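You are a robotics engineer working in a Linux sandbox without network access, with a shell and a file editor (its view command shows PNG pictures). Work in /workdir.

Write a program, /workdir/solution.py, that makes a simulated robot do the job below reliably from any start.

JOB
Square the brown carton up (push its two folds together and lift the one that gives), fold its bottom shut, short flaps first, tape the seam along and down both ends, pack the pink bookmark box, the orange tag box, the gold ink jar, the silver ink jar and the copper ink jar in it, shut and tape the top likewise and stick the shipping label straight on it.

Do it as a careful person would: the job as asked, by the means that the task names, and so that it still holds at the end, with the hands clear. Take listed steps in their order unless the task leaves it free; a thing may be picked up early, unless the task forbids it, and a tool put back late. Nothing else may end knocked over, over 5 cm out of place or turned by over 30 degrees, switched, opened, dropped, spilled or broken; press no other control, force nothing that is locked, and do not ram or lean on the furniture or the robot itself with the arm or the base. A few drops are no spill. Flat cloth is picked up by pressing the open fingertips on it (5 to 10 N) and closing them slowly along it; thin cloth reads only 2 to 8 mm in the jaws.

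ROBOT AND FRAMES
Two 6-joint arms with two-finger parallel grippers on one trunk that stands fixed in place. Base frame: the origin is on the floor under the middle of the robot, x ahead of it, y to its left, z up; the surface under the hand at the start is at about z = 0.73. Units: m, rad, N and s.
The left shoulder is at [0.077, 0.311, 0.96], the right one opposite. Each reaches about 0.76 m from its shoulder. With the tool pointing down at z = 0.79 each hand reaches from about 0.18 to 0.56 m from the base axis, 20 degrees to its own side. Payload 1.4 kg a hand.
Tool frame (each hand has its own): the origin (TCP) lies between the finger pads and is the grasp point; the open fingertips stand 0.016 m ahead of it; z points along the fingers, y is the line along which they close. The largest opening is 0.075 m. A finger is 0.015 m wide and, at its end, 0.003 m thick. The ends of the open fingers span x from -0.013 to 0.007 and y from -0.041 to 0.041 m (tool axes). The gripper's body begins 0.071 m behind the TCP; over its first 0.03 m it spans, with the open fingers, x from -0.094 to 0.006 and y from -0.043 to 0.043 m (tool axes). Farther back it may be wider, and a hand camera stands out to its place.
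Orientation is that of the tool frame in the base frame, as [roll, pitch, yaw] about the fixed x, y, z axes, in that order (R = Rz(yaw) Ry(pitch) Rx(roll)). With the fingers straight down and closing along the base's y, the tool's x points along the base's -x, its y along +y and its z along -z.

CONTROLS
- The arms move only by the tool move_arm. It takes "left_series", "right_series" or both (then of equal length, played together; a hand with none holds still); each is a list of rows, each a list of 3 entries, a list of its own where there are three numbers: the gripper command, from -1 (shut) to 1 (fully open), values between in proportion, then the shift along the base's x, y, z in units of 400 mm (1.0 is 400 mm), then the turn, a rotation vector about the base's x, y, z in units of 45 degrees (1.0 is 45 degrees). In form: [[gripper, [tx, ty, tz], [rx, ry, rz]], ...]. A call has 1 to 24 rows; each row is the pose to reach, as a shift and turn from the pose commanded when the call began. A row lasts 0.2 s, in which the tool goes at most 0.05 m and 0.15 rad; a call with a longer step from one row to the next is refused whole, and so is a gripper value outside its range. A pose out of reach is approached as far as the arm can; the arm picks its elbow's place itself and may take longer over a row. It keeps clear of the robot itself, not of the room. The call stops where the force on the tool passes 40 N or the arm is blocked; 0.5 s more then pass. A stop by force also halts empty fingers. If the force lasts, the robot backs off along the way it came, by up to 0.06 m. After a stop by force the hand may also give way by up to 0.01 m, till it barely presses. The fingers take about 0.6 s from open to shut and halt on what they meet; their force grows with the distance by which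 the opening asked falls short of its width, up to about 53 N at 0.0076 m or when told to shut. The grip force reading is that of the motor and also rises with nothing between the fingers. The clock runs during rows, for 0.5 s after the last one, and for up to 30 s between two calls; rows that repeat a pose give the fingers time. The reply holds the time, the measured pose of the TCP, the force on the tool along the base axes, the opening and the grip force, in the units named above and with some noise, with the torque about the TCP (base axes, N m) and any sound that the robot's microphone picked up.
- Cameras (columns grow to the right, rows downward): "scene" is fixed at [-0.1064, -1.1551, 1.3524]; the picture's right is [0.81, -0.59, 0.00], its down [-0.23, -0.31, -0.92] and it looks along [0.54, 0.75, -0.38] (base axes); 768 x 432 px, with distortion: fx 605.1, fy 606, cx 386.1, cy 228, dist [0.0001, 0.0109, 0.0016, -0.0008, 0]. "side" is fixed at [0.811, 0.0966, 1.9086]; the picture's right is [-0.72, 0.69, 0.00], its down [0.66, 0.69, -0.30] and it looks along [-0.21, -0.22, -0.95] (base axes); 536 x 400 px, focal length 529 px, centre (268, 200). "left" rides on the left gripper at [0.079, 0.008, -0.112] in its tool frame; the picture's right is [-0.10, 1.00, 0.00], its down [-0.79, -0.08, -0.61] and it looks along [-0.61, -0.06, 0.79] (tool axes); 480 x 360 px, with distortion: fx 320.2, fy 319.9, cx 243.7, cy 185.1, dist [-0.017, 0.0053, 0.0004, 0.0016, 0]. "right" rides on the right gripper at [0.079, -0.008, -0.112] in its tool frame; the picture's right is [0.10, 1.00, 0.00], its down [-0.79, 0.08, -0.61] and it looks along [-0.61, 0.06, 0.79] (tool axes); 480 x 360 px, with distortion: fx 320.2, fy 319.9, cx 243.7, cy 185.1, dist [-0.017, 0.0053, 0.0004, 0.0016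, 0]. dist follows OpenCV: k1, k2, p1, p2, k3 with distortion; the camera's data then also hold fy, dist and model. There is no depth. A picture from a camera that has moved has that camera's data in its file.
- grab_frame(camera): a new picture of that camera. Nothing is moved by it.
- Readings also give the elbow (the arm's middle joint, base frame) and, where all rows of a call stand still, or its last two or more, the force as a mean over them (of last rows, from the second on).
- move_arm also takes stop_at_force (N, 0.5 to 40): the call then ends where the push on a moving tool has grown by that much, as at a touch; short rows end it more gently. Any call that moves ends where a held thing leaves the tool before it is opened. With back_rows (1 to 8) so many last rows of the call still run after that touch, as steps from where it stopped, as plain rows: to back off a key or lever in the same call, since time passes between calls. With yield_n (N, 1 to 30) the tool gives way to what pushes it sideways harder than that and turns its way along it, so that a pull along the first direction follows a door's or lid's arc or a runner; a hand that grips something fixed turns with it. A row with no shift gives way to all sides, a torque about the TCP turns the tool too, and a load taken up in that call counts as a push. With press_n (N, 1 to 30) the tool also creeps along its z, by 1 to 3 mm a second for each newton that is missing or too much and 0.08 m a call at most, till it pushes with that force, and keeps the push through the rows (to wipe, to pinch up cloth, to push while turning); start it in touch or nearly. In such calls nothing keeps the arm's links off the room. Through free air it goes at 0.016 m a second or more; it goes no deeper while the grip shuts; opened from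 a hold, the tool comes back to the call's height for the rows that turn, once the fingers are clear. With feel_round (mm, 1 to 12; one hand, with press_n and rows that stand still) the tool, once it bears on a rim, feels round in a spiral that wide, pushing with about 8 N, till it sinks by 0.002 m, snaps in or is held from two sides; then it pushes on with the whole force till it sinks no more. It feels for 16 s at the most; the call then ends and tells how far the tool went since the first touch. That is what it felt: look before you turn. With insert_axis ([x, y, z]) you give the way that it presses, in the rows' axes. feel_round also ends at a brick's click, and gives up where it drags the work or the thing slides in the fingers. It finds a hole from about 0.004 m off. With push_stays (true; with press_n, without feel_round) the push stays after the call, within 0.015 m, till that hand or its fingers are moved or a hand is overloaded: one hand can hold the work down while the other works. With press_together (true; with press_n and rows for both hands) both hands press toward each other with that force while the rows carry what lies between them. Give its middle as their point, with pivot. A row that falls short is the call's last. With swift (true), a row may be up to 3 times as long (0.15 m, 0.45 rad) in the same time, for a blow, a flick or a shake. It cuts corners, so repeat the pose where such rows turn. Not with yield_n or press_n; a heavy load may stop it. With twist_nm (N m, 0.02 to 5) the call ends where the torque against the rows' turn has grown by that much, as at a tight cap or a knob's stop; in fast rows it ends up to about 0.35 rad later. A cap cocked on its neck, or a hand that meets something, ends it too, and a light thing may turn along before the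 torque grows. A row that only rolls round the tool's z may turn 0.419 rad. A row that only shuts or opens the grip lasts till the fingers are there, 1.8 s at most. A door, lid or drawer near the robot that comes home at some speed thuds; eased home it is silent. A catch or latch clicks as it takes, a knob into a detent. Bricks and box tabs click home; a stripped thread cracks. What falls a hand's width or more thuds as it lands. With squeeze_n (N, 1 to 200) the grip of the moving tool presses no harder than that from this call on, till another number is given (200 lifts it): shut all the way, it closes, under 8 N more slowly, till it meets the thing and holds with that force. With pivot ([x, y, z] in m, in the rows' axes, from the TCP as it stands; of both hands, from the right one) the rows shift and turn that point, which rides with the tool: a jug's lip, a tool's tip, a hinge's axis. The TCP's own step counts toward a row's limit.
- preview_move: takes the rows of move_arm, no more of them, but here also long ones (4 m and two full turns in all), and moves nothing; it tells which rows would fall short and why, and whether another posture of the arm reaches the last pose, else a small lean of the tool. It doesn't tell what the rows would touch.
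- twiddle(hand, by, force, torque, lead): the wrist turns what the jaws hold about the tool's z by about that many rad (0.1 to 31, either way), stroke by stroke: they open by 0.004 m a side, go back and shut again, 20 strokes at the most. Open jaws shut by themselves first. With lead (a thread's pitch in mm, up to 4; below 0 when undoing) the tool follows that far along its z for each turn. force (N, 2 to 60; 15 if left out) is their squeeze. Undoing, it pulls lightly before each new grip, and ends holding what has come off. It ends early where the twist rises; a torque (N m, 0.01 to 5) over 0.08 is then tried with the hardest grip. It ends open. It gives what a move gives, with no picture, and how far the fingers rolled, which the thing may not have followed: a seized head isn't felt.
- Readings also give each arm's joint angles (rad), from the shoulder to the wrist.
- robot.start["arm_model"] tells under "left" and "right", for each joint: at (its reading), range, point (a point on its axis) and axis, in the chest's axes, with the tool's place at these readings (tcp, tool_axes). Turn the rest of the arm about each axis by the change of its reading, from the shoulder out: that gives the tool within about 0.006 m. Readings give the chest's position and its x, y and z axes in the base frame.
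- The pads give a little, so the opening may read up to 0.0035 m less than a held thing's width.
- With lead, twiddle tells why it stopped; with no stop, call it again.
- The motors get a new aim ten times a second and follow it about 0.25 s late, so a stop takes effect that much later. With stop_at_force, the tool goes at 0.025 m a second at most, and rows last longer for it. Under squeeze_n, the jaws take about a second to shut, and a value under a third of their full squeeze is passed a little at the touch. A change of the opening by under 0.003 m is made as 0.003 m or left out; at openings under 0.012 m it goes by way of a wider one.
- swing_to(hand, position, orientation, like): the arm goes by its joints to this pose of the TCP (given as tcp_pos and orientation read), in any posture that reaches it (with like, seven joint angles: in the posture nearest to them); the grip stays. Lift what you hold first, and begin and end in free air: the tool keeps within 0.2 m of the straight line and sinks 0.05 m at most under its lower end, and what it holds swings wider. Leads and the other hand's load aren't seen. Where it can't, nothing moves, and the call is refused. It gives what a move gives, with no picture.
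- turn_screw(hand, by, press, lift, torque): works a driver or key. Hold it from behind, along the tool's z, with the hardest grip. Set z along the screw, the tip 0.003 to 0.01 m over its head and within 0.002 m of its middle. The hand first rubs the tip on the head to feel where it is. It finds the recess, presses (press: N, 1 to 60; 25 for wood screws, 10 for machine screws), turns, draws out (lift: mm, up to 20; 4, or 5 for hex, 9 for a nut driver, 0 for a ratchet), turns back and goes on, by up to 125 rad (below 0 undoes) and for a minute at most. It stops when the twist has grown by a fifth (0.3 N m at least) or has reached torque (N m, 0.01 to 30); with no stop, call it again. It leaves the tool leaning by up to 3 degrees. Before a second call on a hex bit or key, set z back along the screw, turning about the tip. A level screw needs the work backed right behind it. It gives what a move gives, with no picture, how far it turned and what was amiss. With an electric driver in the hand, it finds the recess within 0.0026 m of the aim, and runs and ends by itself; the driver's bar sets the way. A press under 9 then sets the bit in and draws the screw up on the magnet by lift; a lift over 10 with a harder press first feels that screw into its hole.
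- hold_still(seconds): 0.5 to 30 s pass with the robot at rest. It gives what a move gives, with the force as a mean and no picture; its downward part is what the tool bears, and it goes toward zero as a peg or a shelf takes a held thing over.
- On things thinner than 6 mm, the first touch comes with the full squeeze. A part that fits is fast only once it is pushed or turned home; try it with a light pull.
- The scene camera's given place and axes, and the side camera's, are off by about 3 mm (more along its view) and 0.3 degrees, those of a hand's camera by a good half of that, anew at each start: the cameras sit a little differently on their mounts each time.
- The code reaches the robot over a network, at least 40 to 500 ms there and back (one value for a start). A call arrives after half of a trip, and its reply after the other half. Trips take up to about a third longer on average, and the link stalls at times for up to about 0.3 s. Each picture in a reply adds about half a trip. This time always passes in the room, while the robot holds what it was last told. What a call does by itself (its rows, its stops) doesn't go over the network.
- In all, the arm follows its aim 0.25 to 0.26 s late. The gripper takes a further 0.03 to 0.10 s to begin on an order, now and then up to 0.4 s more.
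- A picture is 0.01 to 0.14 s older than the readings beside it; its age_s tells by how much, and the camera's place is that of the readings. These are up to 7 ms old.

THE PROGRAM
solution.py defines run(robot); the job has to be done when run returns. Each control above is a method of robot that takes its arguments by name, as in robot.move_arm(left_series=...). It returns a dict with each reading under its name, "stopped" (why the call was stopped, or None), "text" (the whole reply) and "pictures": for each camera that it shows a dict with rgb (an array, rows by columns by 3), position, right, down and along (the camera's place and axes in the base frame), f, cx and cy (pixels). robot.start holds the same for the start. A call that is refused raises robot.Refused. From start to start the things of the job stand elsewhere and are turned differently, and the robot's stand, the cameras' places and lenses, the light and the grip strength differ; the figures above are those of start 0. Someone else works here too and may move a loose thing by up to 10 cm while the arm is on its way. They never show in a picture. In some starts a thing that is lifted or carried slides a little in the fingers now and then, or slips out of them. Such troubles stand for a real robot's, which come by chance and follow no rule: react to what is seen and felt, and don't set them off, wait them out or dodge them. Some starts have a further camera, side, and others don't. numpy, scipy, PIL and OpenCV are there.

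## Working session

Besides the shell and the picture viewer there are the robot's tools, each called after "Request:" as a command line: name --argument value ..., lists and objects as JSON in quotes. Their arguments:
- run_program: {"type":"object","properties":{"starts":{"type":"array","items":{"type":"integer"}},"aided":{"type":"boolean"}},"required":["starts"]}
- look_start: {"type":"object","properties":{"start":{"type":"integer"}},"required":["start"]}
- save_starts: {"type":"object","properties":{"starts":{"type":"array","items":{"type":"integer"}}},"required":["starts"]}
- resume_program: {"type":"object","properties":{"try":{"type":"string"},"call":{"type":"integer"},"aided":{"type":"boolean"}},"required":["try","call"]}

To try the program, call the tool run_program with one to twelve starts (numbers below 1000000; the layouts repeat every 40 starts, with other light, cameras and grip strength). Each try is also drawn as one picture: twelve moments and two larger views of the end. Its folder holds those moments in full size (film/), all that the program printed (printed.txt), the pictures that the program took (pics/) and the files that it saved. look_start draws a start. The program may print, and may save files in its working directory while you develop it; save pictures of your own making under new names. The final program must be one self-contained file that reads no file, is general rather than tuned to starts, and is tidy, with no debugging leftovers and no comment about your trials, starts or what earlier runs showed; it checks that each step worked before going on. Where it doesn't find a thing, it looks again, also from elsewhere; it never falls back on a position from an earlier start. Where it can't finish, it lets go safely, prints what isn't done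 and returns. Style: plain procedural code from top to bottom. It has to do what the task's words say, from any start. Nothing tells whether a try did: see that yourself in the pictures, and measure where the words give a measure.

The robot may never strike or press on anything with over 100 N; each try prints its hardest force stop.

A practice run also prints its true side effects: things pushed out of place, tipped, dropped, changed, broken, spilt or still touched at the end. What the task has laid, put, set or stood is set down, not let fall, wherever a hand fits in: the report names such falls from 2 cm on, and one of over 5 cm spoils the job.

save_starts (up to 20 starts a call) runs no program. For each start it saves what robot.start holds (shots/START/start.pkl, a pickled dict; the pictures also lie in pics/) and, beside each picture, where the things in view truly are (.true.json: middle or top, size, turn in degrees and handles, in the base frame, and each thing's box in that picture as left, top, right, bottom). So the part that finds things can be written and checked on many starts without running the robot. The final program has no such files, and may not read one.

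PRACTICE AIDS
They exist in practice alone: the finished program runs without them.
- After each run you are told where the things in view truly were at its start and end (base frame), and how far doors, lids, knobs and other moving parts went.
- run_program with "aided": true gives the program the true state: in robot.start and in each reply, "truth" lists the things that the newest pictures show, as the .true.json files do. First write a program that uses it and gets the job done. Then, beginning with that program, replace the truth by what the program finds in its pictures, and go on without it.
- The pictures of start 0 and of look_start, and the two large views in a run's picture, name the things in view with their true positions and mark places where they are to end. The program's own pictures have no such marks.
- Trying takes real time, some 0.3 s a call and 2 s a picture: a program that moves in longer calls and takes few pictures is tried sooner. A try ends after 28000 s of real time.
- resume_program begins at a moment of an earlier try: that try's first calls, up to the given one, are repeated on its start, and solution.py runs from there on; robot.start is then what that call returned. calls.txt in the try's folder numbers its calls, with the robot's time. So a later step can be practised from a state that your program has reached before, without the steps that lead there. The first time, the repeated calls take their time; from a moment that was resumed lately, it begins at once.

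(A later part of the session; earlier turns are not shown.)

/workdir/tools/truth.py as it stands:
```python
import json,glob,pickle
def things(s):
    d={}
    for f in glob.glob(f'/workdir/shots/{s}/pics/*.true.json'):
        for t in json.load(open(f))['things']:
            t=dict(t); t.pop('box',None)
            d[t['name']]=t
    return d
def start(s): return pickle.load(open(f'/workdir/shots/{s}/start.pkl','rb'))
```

```bash
cd /workdir; cat > tools/geo.py <<'E'
import numpy as np, cv2
def project(cam,P):
    P=np.atleast_2d(np.asarray(P,float))-cam['position']
    x=P@cam['right'];y=P@cam['down'];z=P@cam['along']
    a=x/z;b=y/z
    if 'dist' in cam:
        k1,k2,p1,p2,k3=cam['dist']; r=a*a+b*b; g=1+k1*r+k2*r*r+k3*r**3
        a,b=a*g+2*p1*a*b+p2*(r+2*a*a), b*g+p1*(r+2*b*b)+2*p2*a*b
    return np.stack([cam['f']*a+cam['cx'],cam.get('fy',cam['f'])*b+cam['cy']],-1),z
def ortho(cam,x0,x1,y0,y1,z,res):
    xs=np.arange(x1,x0,-res); ys=np.arange(y1,y0,-res)
    X,Y=np.meshgrid(xs,ys,indexing='ij')
    uv,d=project(cam,np.stack([X.ravel(),Y.ravel(),np.full(X.size,z)],1))
    uv[d<0.02]=-1e4
    m=uv.reshape(X.shape+(2,)).astype(np.float32)
    return cv2.remap(cam['rgb'],m[...,0],m[...,1],cv2.INTER_CUBIC)
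def ray(cam,u,v):
    K=np.array([[cam['f'],0,cam['cx']],[0,cam.get('fy',cam['f']),cam['cy']],[0,0,1.]])
    p=cv2.undistortPoints(np.array([[[u,v]]],float),K,np.array(cam.get('dist',np.zeros(5)),float))[0,0]
    d=p[0]*np.array(cam['right'])+p[1]*np.array(cam['down'])+np.array(cam['along'])
    return d/np.linalg.norm(d)
def on_z(cam,u,v,z):
    d=ray(cam,u,v); p=np.array(cam['position']); return p+d*(z-p[2])/d[2]
E
python3 -c "
import sys; sys.path.insert(0,'tools')
from truth import *; from geo import *
for k in range(2):
  ims=[]
  for s in range(k*20,k*20+20):
    im=ortho(start(s)['pictures']['side'],0.1,0.95,-0.85,0.6,0.74,0.003).copy()
    im=(255*(im/255.)**0.7).astype(np.uint8)
    cv2.putText(im,str(s),(5,20),0,0.7,(255,255,0),2)
    ims.append(im)
  cv2.imwrite(f'v/o{k}.png',np.vstack([np.hstack(ims[i*4:i*4+4]) for i in range(5)])[:,:,::-1])
"
```

```text
(no output)
```

View /workdir/v/o0.png

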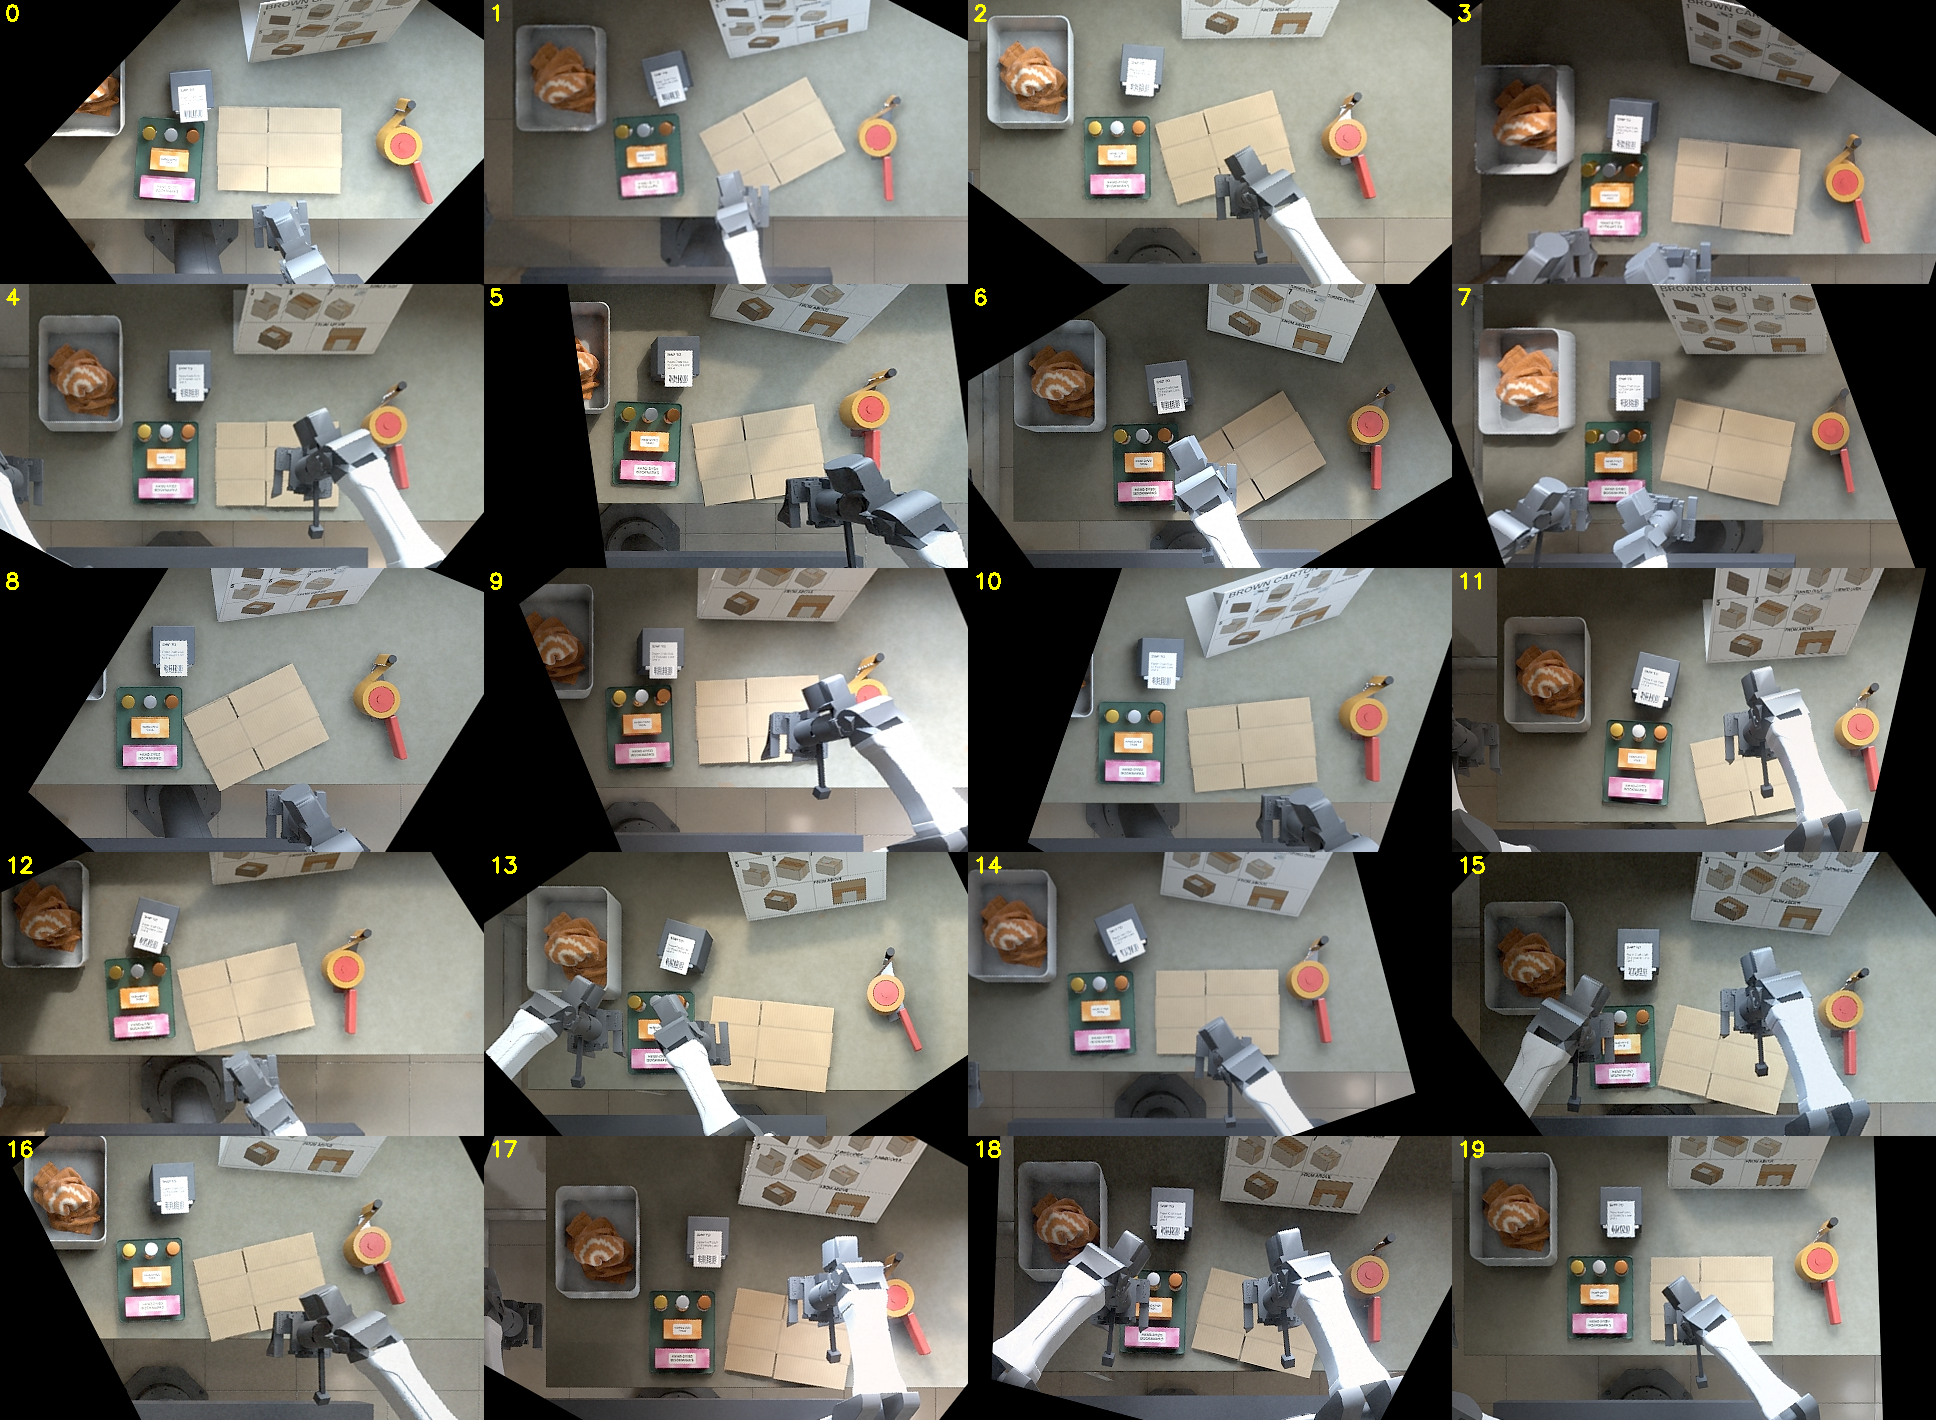

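View /workdir/v/o1.png

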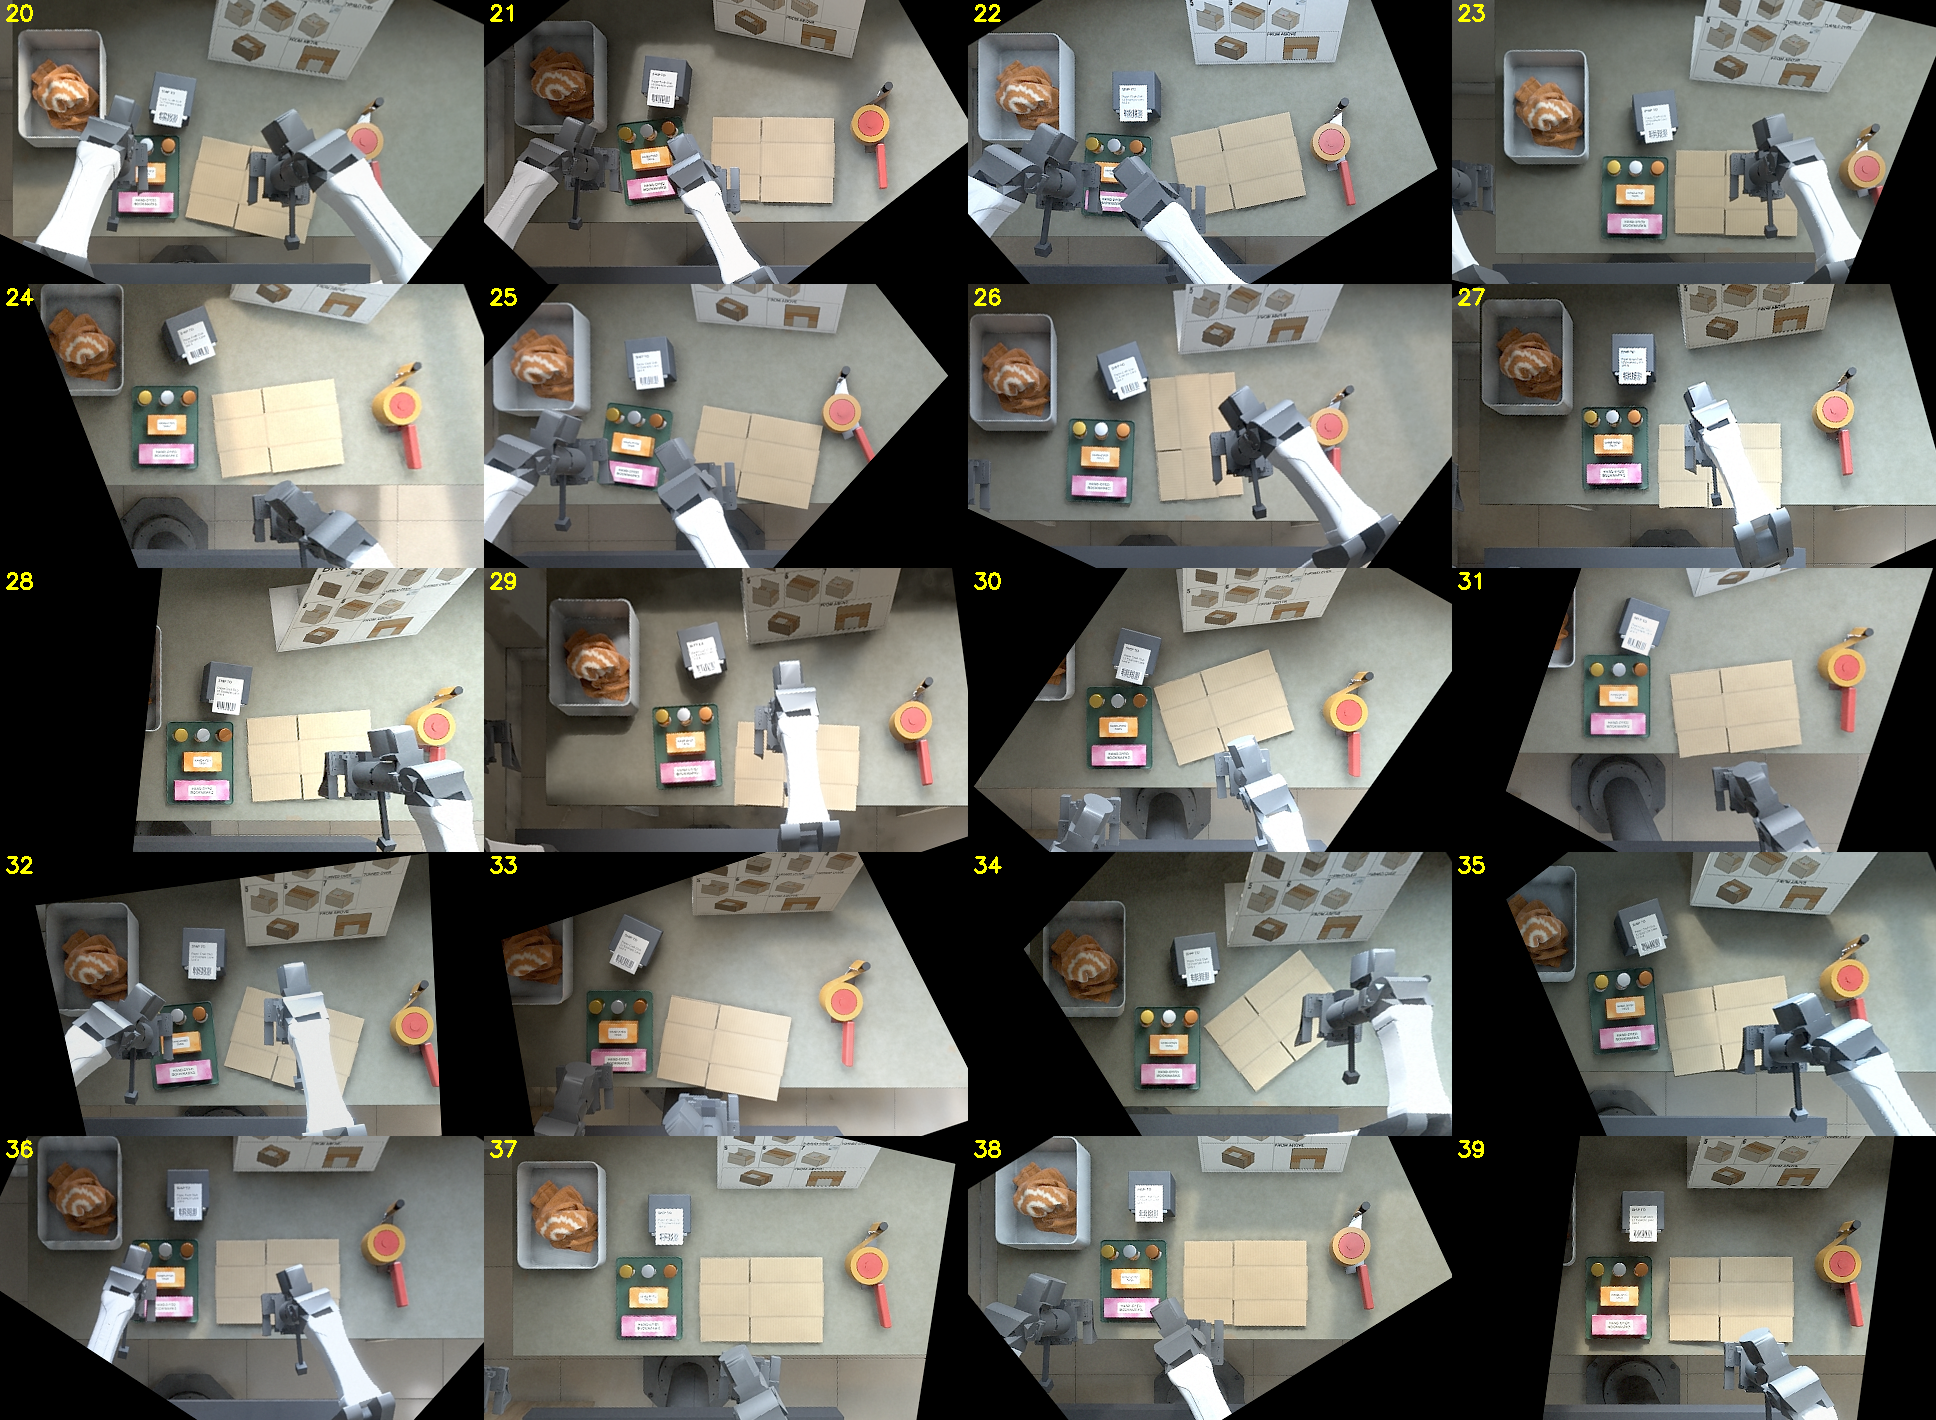

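```bash
cd /workdir; cat > tools/kin.py <<'E'
import numpy as np, pickle
from scipy.spatial.transform import Rotation as Rot
from scipy.optimize import least_squares
AM=pickle.load(open('/workdir/shots/0/start.pkl','rb'))['arm_model']
def rotv(v): return Rot.from_rotvec(v).as_matrix()
def fk(hand,q,pts=False):
    m=AM[hand]; R=np.eye(3); t=np.zeros(3); P=[]
    for i in range(7):
        a=np.array(m['axis'][i]); p=np.array(m['point'][i])
        P.append(R@p+t+[0,0,0.96])
        if np.linalg.norm(a)<.5: continue
        Ri=rotv(a/np.linalg.norm(a)*(q[i]-m['at'][i]))
        t=t+R@(p-Ri@p); R=R@Ri
    T=np.array(m['tool_axes']).T
    p=R@np.array(m['tcp'])+t+[0,0,0.96]
    return (p,R@T,P) if pts else (p,R@T)
if __name__=='__main__':
    import sys; sys.path.insert(0,'/workdir/tools')
    from truth import start
    for h in ['left','right']:
        p,R,P=fk(h,[0,0,0,np.pi/2,0,np.pi/2,0],True)
        print(h,p.round(4));print(R.round(3));print(np.array(P).round(4))
        for s in (3,15,26):
            st=start(s); p,R=fk(h,st[h+'_joint angles'])
            print(p-st[h+'_tcp_pos'], Rot.from_matrix(R@Rot.from_euler('xyz',st[h+'_orientation']).as_matrix().T).as_rotvec())
E
python3 tools/kin.py
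```

```text
left [0.5653 0.2999 1.24  ]
[[-0.  0.  1.]
 [ 0.  1. -0.]
 [-1.  0. -0.]]
[[0.06   0.3    0.9191]
 [0.08   0.2999 0.96  ]
 [0.08   0.2999 0.96  ]
 [0.08   0.3    1.224 ]
 [0.325  0.2999 1.284 ]
 [0.399  0.3    1.3235]
 [0.4343 0.2999 1.284 ]]
[1.99518465e-04 1.09180279e-04 2.56155714e-05] [-0.00010585  0.00014249  0.00048918]
[ 1.51715187e-04 -1.94073473e-05 -3.31663435e-05] [-0.00063468 -0.0018267   0.00155681]
[ 3.24638664e-05  9.94974463e-05 -3.67539682e-04] [-0.00134877  0.00135405  0.00234025]
right [ 0.5652 -0.2999  1.24  ]
[[ 0. -0.  1.]
 [-0.  1.  0.]
 [-1. -0. -0.]]
[[ 0.06   -0.3     0.9191]
 [ 0.08   -0.2999  0.96  ]
 [ 0.08   -0.2999  0.96  ]
 [ 0.08   -0.3     1.224 ]
 [ 0.325  -0.2999  1.284 ]
 [ 0.399  -0.2999  1.3235]
 [ 0.4343 -0.2999  1.284 ]]
[ 1.23574963e-04 -6.18662863e-05 -3.37726469e-04] [ 0.00010783  0.00047486 -0.00044906]
[ 0.00041611 -0.00019451 -0.00016773] [-0.00168558 -0.00104952 -0.00146593]
[-0.00021784  0.00020314 -0.00013017] [-0.00109735  0.00014273  0.00056066]
```

```bash
cd /workdir; mkdir -p src exp; cat > src/base.py <<'E'
import numpy as np
import cv2
from scipy.spatial.transform import Rotation

S = {}
EX, EY, EZ = np.eye(3)
DOWN = np.diag([-1.0, 1.0, -1.0])


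def vec(*a):
    return np.array(a, float)


def unit(v):
    v = np.asarray(v, float)
    return v / np.linalg.norm(v)


def rot(axis, deg):
    return Rotation.from_rotvec(unit(axis) * np.radians(deg)).as_matrix()


def rotvec(R):
    return Rotation.from_matrix(R).as_rotvec()


def from_rotvec(v):
    return Rotation.from_rotvec(v).as_matrix()


def frame(z, x):
    z = unit(z)
    x = unit(np.asarray(x, float) - z * np.dot(x, z))
    return np.stack([x, np.cross(z, x), z], 1)


def pose(hand):
    r = S['last']
    return np.array(r[hand + '_tcp_pos'], float), Rotation.from_euler('xyz', r[hand + '_orientation']).as_matrix()


def begin(robot):
    S['robot'] = robot
    S['last'] = robot.start
    S['cmd'] = {h: pose(h) for h in ('left', 'right')}
    S['grip'] = {h: 1.0 for h in ('left', 'right')}


def path(p0, R0, pts, step, turn):
    rows = []
    for p1, R1 in pts:
        w = rotvec(R1 @ R0.T)
        n = max(1, int(np.ceil(max(np.linalg.norm(p1 - p0) / step, np.linalg.norm(w) / turn))))
        rows += [(p0 + (p1 - p0) * k / n, from_rotvec(w * k / n) @ R0) for k in range(1, n + 1)]
        p0, R0 = p1, R1
    return rows


def play(rows, **kw):
    n = max(len(v) for v in rows.values())
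    for i in range(0, n, 24):
        args = {}
        ends = {}
        for h, v in rows.items():
            v = (v + [v[-1]] * (n - len(v)))[i:i + 24]
            p0, R0 = S['cmd'][h]
            args[h + '_series'] = [[float(S['grip'][h]), ((p - p0) / 0.4).tolist(), (rotvec(R @ R0.T) / (np.pi / 4)).tolist()] for p, R in v]
            ends[h] = v[-1]
        r = S['robot'].move_arm(**args, **kw)
        S['last'] = r
        for h in rows:
            S['cmd'][h] = pose(h) if r['stopped'] else ends[h]
        if r['stopped']:
            print('stopped', r['stopped'])
            break
    return r


def go(hand, p, R=None, step=0.045, turn=0.14, **kw):
    p0, R0 = S['cmd'][hand]
    return play({hand: path(p0, R0, [(np.asarray(p, float), R0 if R is None else R)], step, turn)}, **kw)


def snap(cam, name):
    r = S['robot'].grab_frame(camera=cam)
    return r['pictures'][cam]
E
cat > exp/e1.py <<'E'
def run(robot):
    import time
    begin(robot)
    print({k: v for k, v in robot.start.items() if k not in ('pictures', 'text', 'arm_model')})
    t=time.time()
    r = go('right', vec(0.45, -0.3, 1.05), rot(EY, -30) @ DOWN)
    print(time.time()-t, r['text'], list(r), list(r['pictures']))
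    t=time.time()
    r = robot.grab_frame(camera='right'); print(time.time()-t, r['text'], list(r))
    r = go('right', vec(0.62, -0.3, 0.97), rot(EY, -20) @ DOWN)
    print(r['text'])
    snap('right', 'a')
    r = go('right', vec(0.45, -0.55, 0.92), rot(EY, 20) @ DOWN)
    snap('right', 'a')
    print(r['text'])
    r = go('right', vec(0.52, -0.60, 0.86), rot(EY, 10) @ DOWN)
    snap('right', 'a')
    r = go('right', vec(0.55, -0.52, 0.84), rot(EZ, -60) @ rot(EY, -10) @ DOWN)
    snap('right', 'a')
    print(r['text'])
    r = go('left', vec(0.52, 0.05, 0.90), rot(EZ, 0) @ rot(EY, -10) @ DOWN)
    snap('left', 'a')
    print(r['text'])
E
cat > mk.sh <<'E'
#!/bin/bash
cd /workdir
cat "$@" > solution.py
python3 -m py_compile solution.py
E
chmod +x mk.sh; ./mk.sh src/base.py exp/e1.py
```

```text
(no output)
```

Request:
run_program --starts '[0]' --aided true

```text
start 0: the program ran to its end; ended at 14 s after 12 calls; force stops 0; side effects: none; picture: runs/003_start0/film.png
truly, at the start (base frame, m): brown carton middle [0.503, -0.152, 0.732], turned -91.0 degrees; pink bookmark box middle [0.391, 0.108, 0.746], turned -94.0 degrees; brown carton inside top [0.459, -0.151, 0.808], turned -91.0 degrees; orange tag box middle [0.476, 0.102, 0.75], turned -94.0 degrees; gold ink jar middle [0.558, 0.16, 0.754], turned -94.0 degrees; silver ink jar middle [0.554, 0.096, 0.754], turned -94.0 degrees; copper ink jar middle [0.549, 0.032, 0.754], turned -94.0 degrees; shipping label middle [0.65, 0.035, 0.805], turned -85.0 degrees; brown carton left bottom flap middle [0.419, -0.116, 0.738], turned to 0.0 degrees (shut 90.0, open 0.0); brown carton front bottom flap middle [0.414, -0.151, 0.732], turned to 0.0 degrees (shut 90.0, open 0.0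); brown carton back bottom flap middle [0.412, -0.301, 0.741], turned to 0.0 degrees (shut 90.0, open 0.0); brown carton left wall middle [0.504, -0.117, 0.738], turned to 2.0 degrees (shut 90.0, open 0.0); brown carton right bottom flap middle [0.415, -0.336, 0.734], turned to -0.0 degrees (shut 90.0, open 0.0); brown carton back wall middle [0.501, -0.302, 0.741], turned to 178.0 degrees (shut 90.0, open 0.0); brown carton right wall middle [0.5, -0.337, 0.734], turned to 2.0 degrees (shut 90.0, open 0.0); brown carton left top flap middle [0.589, -0.118, 0.738], turned to 0.0 degrees (shut 90.0, open 0.0)
truly, at the end (base frame, m): brown carton middle [0.503, -0.152, 0.732], turned -91.0 degrees; pink bookmark box middle [0.391, 0.108, 0.746], turned -94.0 degrees; brown carton inside top [0.459, -0.151, 0.808], turned -91.0 degrees; orange tag box middle [0.476, 0.102, 0.75], turned -94.0 degrees; gold ink jar middle [0.558, 0.16, 0.754], turned -94.0 degrees; silver ink jar middle [0.554, 0.096, 0.754], turned -94.0 degrees; copper ink jar middle [0.549, 0.032, 0.754], turned -94.0 degrees; shipping label middle [0.65, 0.035, 0.805], turned -85.0 degrees; brown carton back top flap middle [0.59, -0.303, 0.741], turned to 0.0 degrees (shut 90.0, open 0.0); brown carton right top flap middle [0.585, -0.339, 0.734], turned to -0.0 degrees (shut 90.0, open 0.0); order tray middle [0.471, 0.102, 0.735], turned -94.0 degrees; brown carton back wall middle [0.501, -0.302, 0.741], turned to 178.0 degrees (shut 90.0, open 0.0); brown carton right wall middle [0.5, -0.337, 0.734], turned to 2.0 degrees (shut 90.0, open 0.0); label feeder middle [0.683, 0.037, 0.767], turned -85.0 degrees; brown carton front top flap middle [0.592, -0.154, 0.732], turned to 0.0 degrees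 (shut 90.0, open 0.0); brown carton left wall middle [0.504, -0.117, 0.738], turned to 2.0 degrees (shut 90.0, open 0.0)
truly, parts that move: brown carton left bottom flap turns from 90 (shut) to 0 (open) degrees: 0 at the start, 0 to 0 on the way, 0 at the end; brown carton front bottom flap turns from 90 (shut) to 0 (open) degrees: 0 at the start, 0 to 0 on the way, 0 at the end; brown carton back bottom flap turns from 90 (shut) to 0 (open) degrees: 0 at the start, 0 to 0 on the way, 0 at the end; brown carton left wall turns from 90 (shut) to 0 (open) degrees: 2 at the start, 2 to 2 on the way, 2 at the end; brown carton right bottom flap turns from 90 (shut) to 0 (open) degrees: -0 at the start, -0 to -0 on the way, -0 at the end; brown carton back wall turns from 90 (shut) to 0 (open) degrees: 178 at the start, 178 to 178 on the way, 178 at the end; brown carton right wall turns from 90 (shut) to 0 (open) degrees: 2 at the start, 2 to 2 on the way, 2 at the end; brown carton left top flap turns from 90 (shut) to 0 (open) degrees: 0 at the start, 0 to 0 on the way, 0 at the end
]
left_gripper_width: 0.0752
left_finger_force: 0.2
left_joint angles: [-0.586, 0.415, 0.0, 1.447, 1.265, 1.578, -0.572]
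left_elbow: [0.1647, 0.37, 1.2021]
right_tcp_pos: [0.5336, -0.3678, 0.9681]
right_orientation: [-3.131, 0.227, 3.121]
right_wrist_force: [2.6, -1.4, 0.6]
right_torque: [-0.05, -0.05, -0.04]
right_gripper_width: 0.0752
right_finger_force: 0.1
right_joint angles: [-0.136, 0.953, 0.0, 0.452, 1.51, 1.557, -0.112]
right_elbow: [0.2931, -0.332, 1.1131]
right hand out of reach, approached as far as the arm can: row 2 (row 2: joint 4 at its end (1 is at the shoulder); short by 0.01 m and 0.035 rad)
right joints allow a turn about the tool's z of: [2.269, -1.92]
chest position: [0.0, 0.0, 0.9601]
chest axes: [[1.0, 0.0, 0.0], [0.0, 1.0, 0.0], [0.0, 0.0, 1.0]]
t: 9.5
left_tcp_pos: [0.3334, 0.5116, 0.9484]
left_orientation: [3.128, 0.008, -3.13]
left_wrist_force: [0.6, -0.1, 0.8]
left_torque: [0.03, -0.01, 0.01]
left_gripper_width: 0.0752
left_finger_force: 0.0
left_joint angles: [-0.586, 0.415, 0.0, 1.447, 1.265, 1.578, -0.572]
left_elbow: [0.1647, 0.37, 1.2021]
right_tcp_pos: [0.6333, -0.3278, 0.9058]
right_orientation: [3.103, 0.745, 2.121]
right_wrist_force: [-6.8, -0.9, -1.5]
right_torque: [-0.02, -0.04, 0.03]
right_gripper_width: 0.0752
right_finger_force: 0.0
right_joint angles: [0.07, 1.016, 0.0, 0.693, 0.99, 2.192, 0.932]
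right_elbow: [0.3042, -0.283, 1.099]
right joints allow a turn about the tool's z of: [1.047, -0.175]
chest position: [0.0, 0.0, 0.9601]
chest axes: [[1.0, 0.0, 0.0], [0.0, 1.0, 0.0], [0.0, 0.0, 1.0]]
t: 13.0
left_tcp_pos: [0.5083, 0.0754, 0.9106]
left_orientation: [-3.114, 0.188, 3.129]
left_wrist_force: [-4.1, 2.0, -0.2]
left_torque: [-0.04, -0.03, -0.06]
left_gripper_width: 0.0752
left_finger_force: 0.0
left_joint angles: [0.445, 1.121, 0.0, 0.368, 1.47, 1.623, 0.426]
left_elbow: [0.2921, 0.1889, 1.0748]
left hand out of reach, approached as far as the arm can: row 12 (row 12: joint 4 at its end (1 is at the shoulder); short by 0.034 m and 0.0 rad)
right_tcp_pos: [0.6289, -0.3301, 0.904]
right_orientation: [3.112, 0.749, 2.091]
right_wrist_force: [-7.2, -0.6, -0.7]
right_torque: [0.03, -0.04, 0.07]
right_gripper_width: 0.0752
right_finger_force: 0.0
right_joint angles: [0.072, 1.021, 0.0, 0.688, 1.019, 2.215, 0.972]
right_elbow: [0.3039, -0.2818, 1.098]
left joints allow a turn about the tool's z of: [0.0, -1.571]
chest position: [0.0, 0.0, 0.9601]
chest axes: [[1.0, -0.0001, 0.0], [0.0001, 1.0, 0.0], [0.0, 0.0, 1.0]]
```

```bash
cd /workdir; ls -R runs/003_start0 | head -60; cat runs/003_start0/calls.txt | cut -c1-200; head -c 5000 runs/003_start0/printed.txt | tail -c 3600 | grep -v "^left"; ls runs
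```

```text
runs/003_start0:
calls.txt
film
film.png
pics
printed.txt
solution.py

runs/003_start0/film:
00_0s.png
01_0s.png
02_5s.png
03_5s.png
04_5s.png
05_5s.png
06_13s.png
07_13s.png
08_13s.png
09_13s.png
10_14s.png
11_14s.png

runs/003_start0/pics:
000_left.json
000_left.png
000_right.json
000_right.png
000_scene.json
000_scene.png
000_side.json
000_side.png
002_right.json
002_right.png
004_right.json
004_right.png
007_right.json
007_right.png
009_right.json
009_right.png
011_right.json
011_right.png
014_left.json
014_left.png
1 1.6 s move_arm
2 1.9 s grab_frame
3 3.6 s move_arm
4 3.8 s grab_frame
5 5.2 s move_arm
6 5.4 s grab_frame
7 6.8 s move_arm
8 7.1 s grab_frame
9 9.5 s move_arm
10 9.7 s grab_frame
11 13.0 s move_arm
12 13.2 s grab_frame
], 'size': [0.039, 0.039, 0.04], 'yaw': -94.0, 'tilt': 0, 'foot_top_z': [0.734, 0.774]}, {'name': 'silver ink jar', 'centre': [0.554, 0.096, 0.754], 'size': [0.039, 0.039, 0.04], 'yaw': -94.0, 'tilt': 0, 'foot_top_z': [0.734, 0.774]}, {'name': 'copper ink jar', 'centre': [0.549, 0.032, 0.754], 'size': [0.039, 0.039, 0.04], 'yaw': -94.0, 'tilt': 0, 'foot_top_z': [0.734, 0.774]}, {'name': 'shipping label', 'centre': [0.65, 0.035, 0.805], 'size': [0.076, 0.1, 0.0], 'yaw': -85.0, 'tilt': 0, 'foot_top_z': [0.804, 0.806]}, {'name': 'brown carton left bottom flap', 'centre': [0.419, -0.116, 0.738], 'handles': [[0.389, -0.139, 0.739]], 'moves': 'turns', 'axis': [-0.02, -1.0, 0.03], 'pivot': [0.457, -0.116, 0.738], 'now': 0.0, 'shut_open': [90.0, 0.0]}, {'name': 'brown carton front bottom flap', 'centre': [0.414, -0.151, 0.732], 'handles': [[0.385, -0.115, 0.732]], 'moves': 'turns', 'axis': [0.02, 1.0, 0.0], 'pivot': [0.453, -0.151, 0.732], 'now': 0.0, 'shut_open': [90.0, 0.0]}, {'name': 'brown carton back bottom flap', 'centre': [0.412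, -0.301, 0.741], 'handles': [[0.382, -0.336, 0.741]], 'moves': 'turns', 'axis': [-0.02, -1.0, 0.0], 'pivot': [0.45, -0.301, 0.741], 'now': 0.0, 'shut_open': [90.0, 0.0]}, {'name': 'brown carton left wall', 'centre': [0.504, -0.117, 0.738], 'moves': 'turns', 'axis': [-1.0, 0.02, 0.0], 'pivot': [0.503, -0.192, 0.739], 'now': 2.0, 'shut_open': [90.0, 0.0]}, {'name': 'brown carton right bottom flap', 'centre': [0.415, -0.336, 0.734], 'handles': [[0.386, -0.311, 0.734]], 'moves': 'turns', 'axis': [0.02, 1.0, -0.03], 'pivot': [0.454, -0.336, 0.734], 'now': -0.0, 'shut_open': [90.0, 0.0]}, {'name': 'brown carton back wall', 'centre': [0.501, -0.302, 0.741], 'moves': 'turns', 'axis': [-1.0, 0.02, 0.0], 'pivot': [0.499, -0.412, 0.739], 'now': 178.0, 'shut_open': [90.0, 0.0]}, {'name': 'brown carton right wall', 'centre': [0.5, -0.337, 0.734], 'moves': 'turns', 'axis': [-1.0, 0.02, 0.0], 'pivot': [0.502, -0.262, 0.733], 'now': 2.0, 'shut_open': [90.0, 0.0]}, {'name': 'brown carton left top flap', 'centre': [0.589, -0.118, 0.738], 'handles': [[0.618, -0.119, 0.738]], 'moves': 'turns', 'axis': [0.02, 1.0, -0.03], 'pivot': [0.551, -0.118, 0.738], 'now': 0.0, 'shut_open': [90.0, 0.0]}]}
0.9214894771575928 t: 1.6
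right_tcp_pos: [0.4421, -0.3016, 1.033]
right_orientation: [-3.138, 0.464, 3.114]
right_wrist_force: [-0.4, -0.8, -1.9]
right_torque: [0.03, 0.05, -0.02]
right_gripper_width: 0.0752
right_finger_force: 0.0
right_joint angles: [0.0, 0.176, 0.0, 1.445, 1.058, 1.587, 0.026]
right_elbow: [0.1261, -0.3, 1.22]
right joints allow a turn about the tool's z of: [2.094, -2.094]
chest position: [0.0, 0.0, 0.9601]
chest axes: [[1.0, 0.0, 0.0], [0.0, 1.0, 0.0], [0.0, 0.0, 1.0]] ['stopped', 'text', 't', 'left_tcp_pos', 'left_orientation', 'left_wrist_force', 'left_torque', 'left_gripper_width', 'left_finger_force', 'left_joint angles', 'left_elbow', 'right_tcp_pos', 'right_orientation', 'right_wrist_force', 'right_torque', 'right_gripper_width', 'right_finger_force', 'right_joint angles', 'right_elbow', "right joints allow a turn about the tool's z of", 'chest position', 'chest axes', 'truth', 'pictures'] []
0.7908263206481934 taken ['stopped', 'text', 'taken', 'truth', 'pictures']
t: 3.6
003_start0
```

View /workdir/runs/003_start0/film.png

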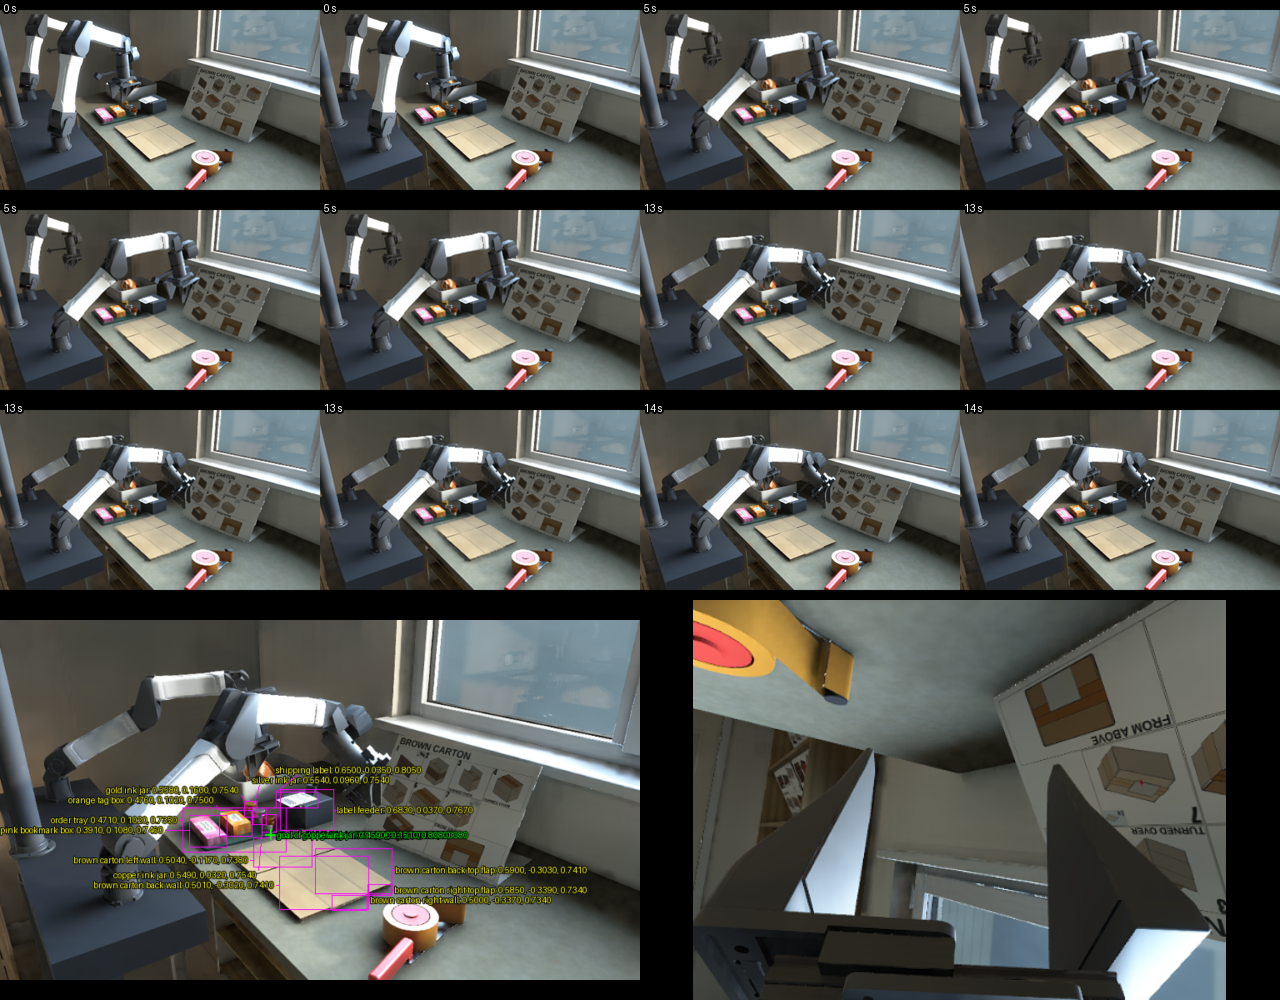

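```bash
cd /workdir; cat > tools/mos.py <<'E'
import sys,cv2,numpy as np,glob,os
# usage: mos.py out cols width [rot] files...
out,cols,w=sys.argv[1],int(sys.argv[2]),int(sys.argv[3])
fs=sys.argv[4:]
ims=[]
for f in fs:
    im=cv2.imread(f)
    if im is None: continue
    if f.endswith(('left.png','right.png')): im=im[::-1,::-1]
    im=cv2.resize(im,(w,int(im.shape[0]*w/im.shape[1])),interpolation=cv2.INTER_CUBIC if w>im.shape[1] else cv2.INTER_AREA)
    g=np.clip(np.log(0.45)/np.log(max(im.mean()/255,0.05)),0.5,1)
    im=(255*(im/255.)**g).astype(np.uint8)
    cv2.putText(im,os.path.basename(f)[:-4],(4,16),0,0.55,(0,255,255),2)
    ims.append(im)
h=max(i.shape[0] for i in ims)
ims=[np.pad(i,((0,h-i.shape[0]),(0,0),(0,0))) for i in ims]
while len(ims)%cols: ims.append(np.zeros_like(ims[0]))
cv2.imwrite(out,np.vstack([np.hstack(ims[i:i+cols]) for i in range(0,len(ims),cols)]))
E
python3 tools/mos.py v/a.png 2 800 runs/003_start0/pics/{002_right,004_right,009_right,014_left}.png
```

```text
(no output)
```

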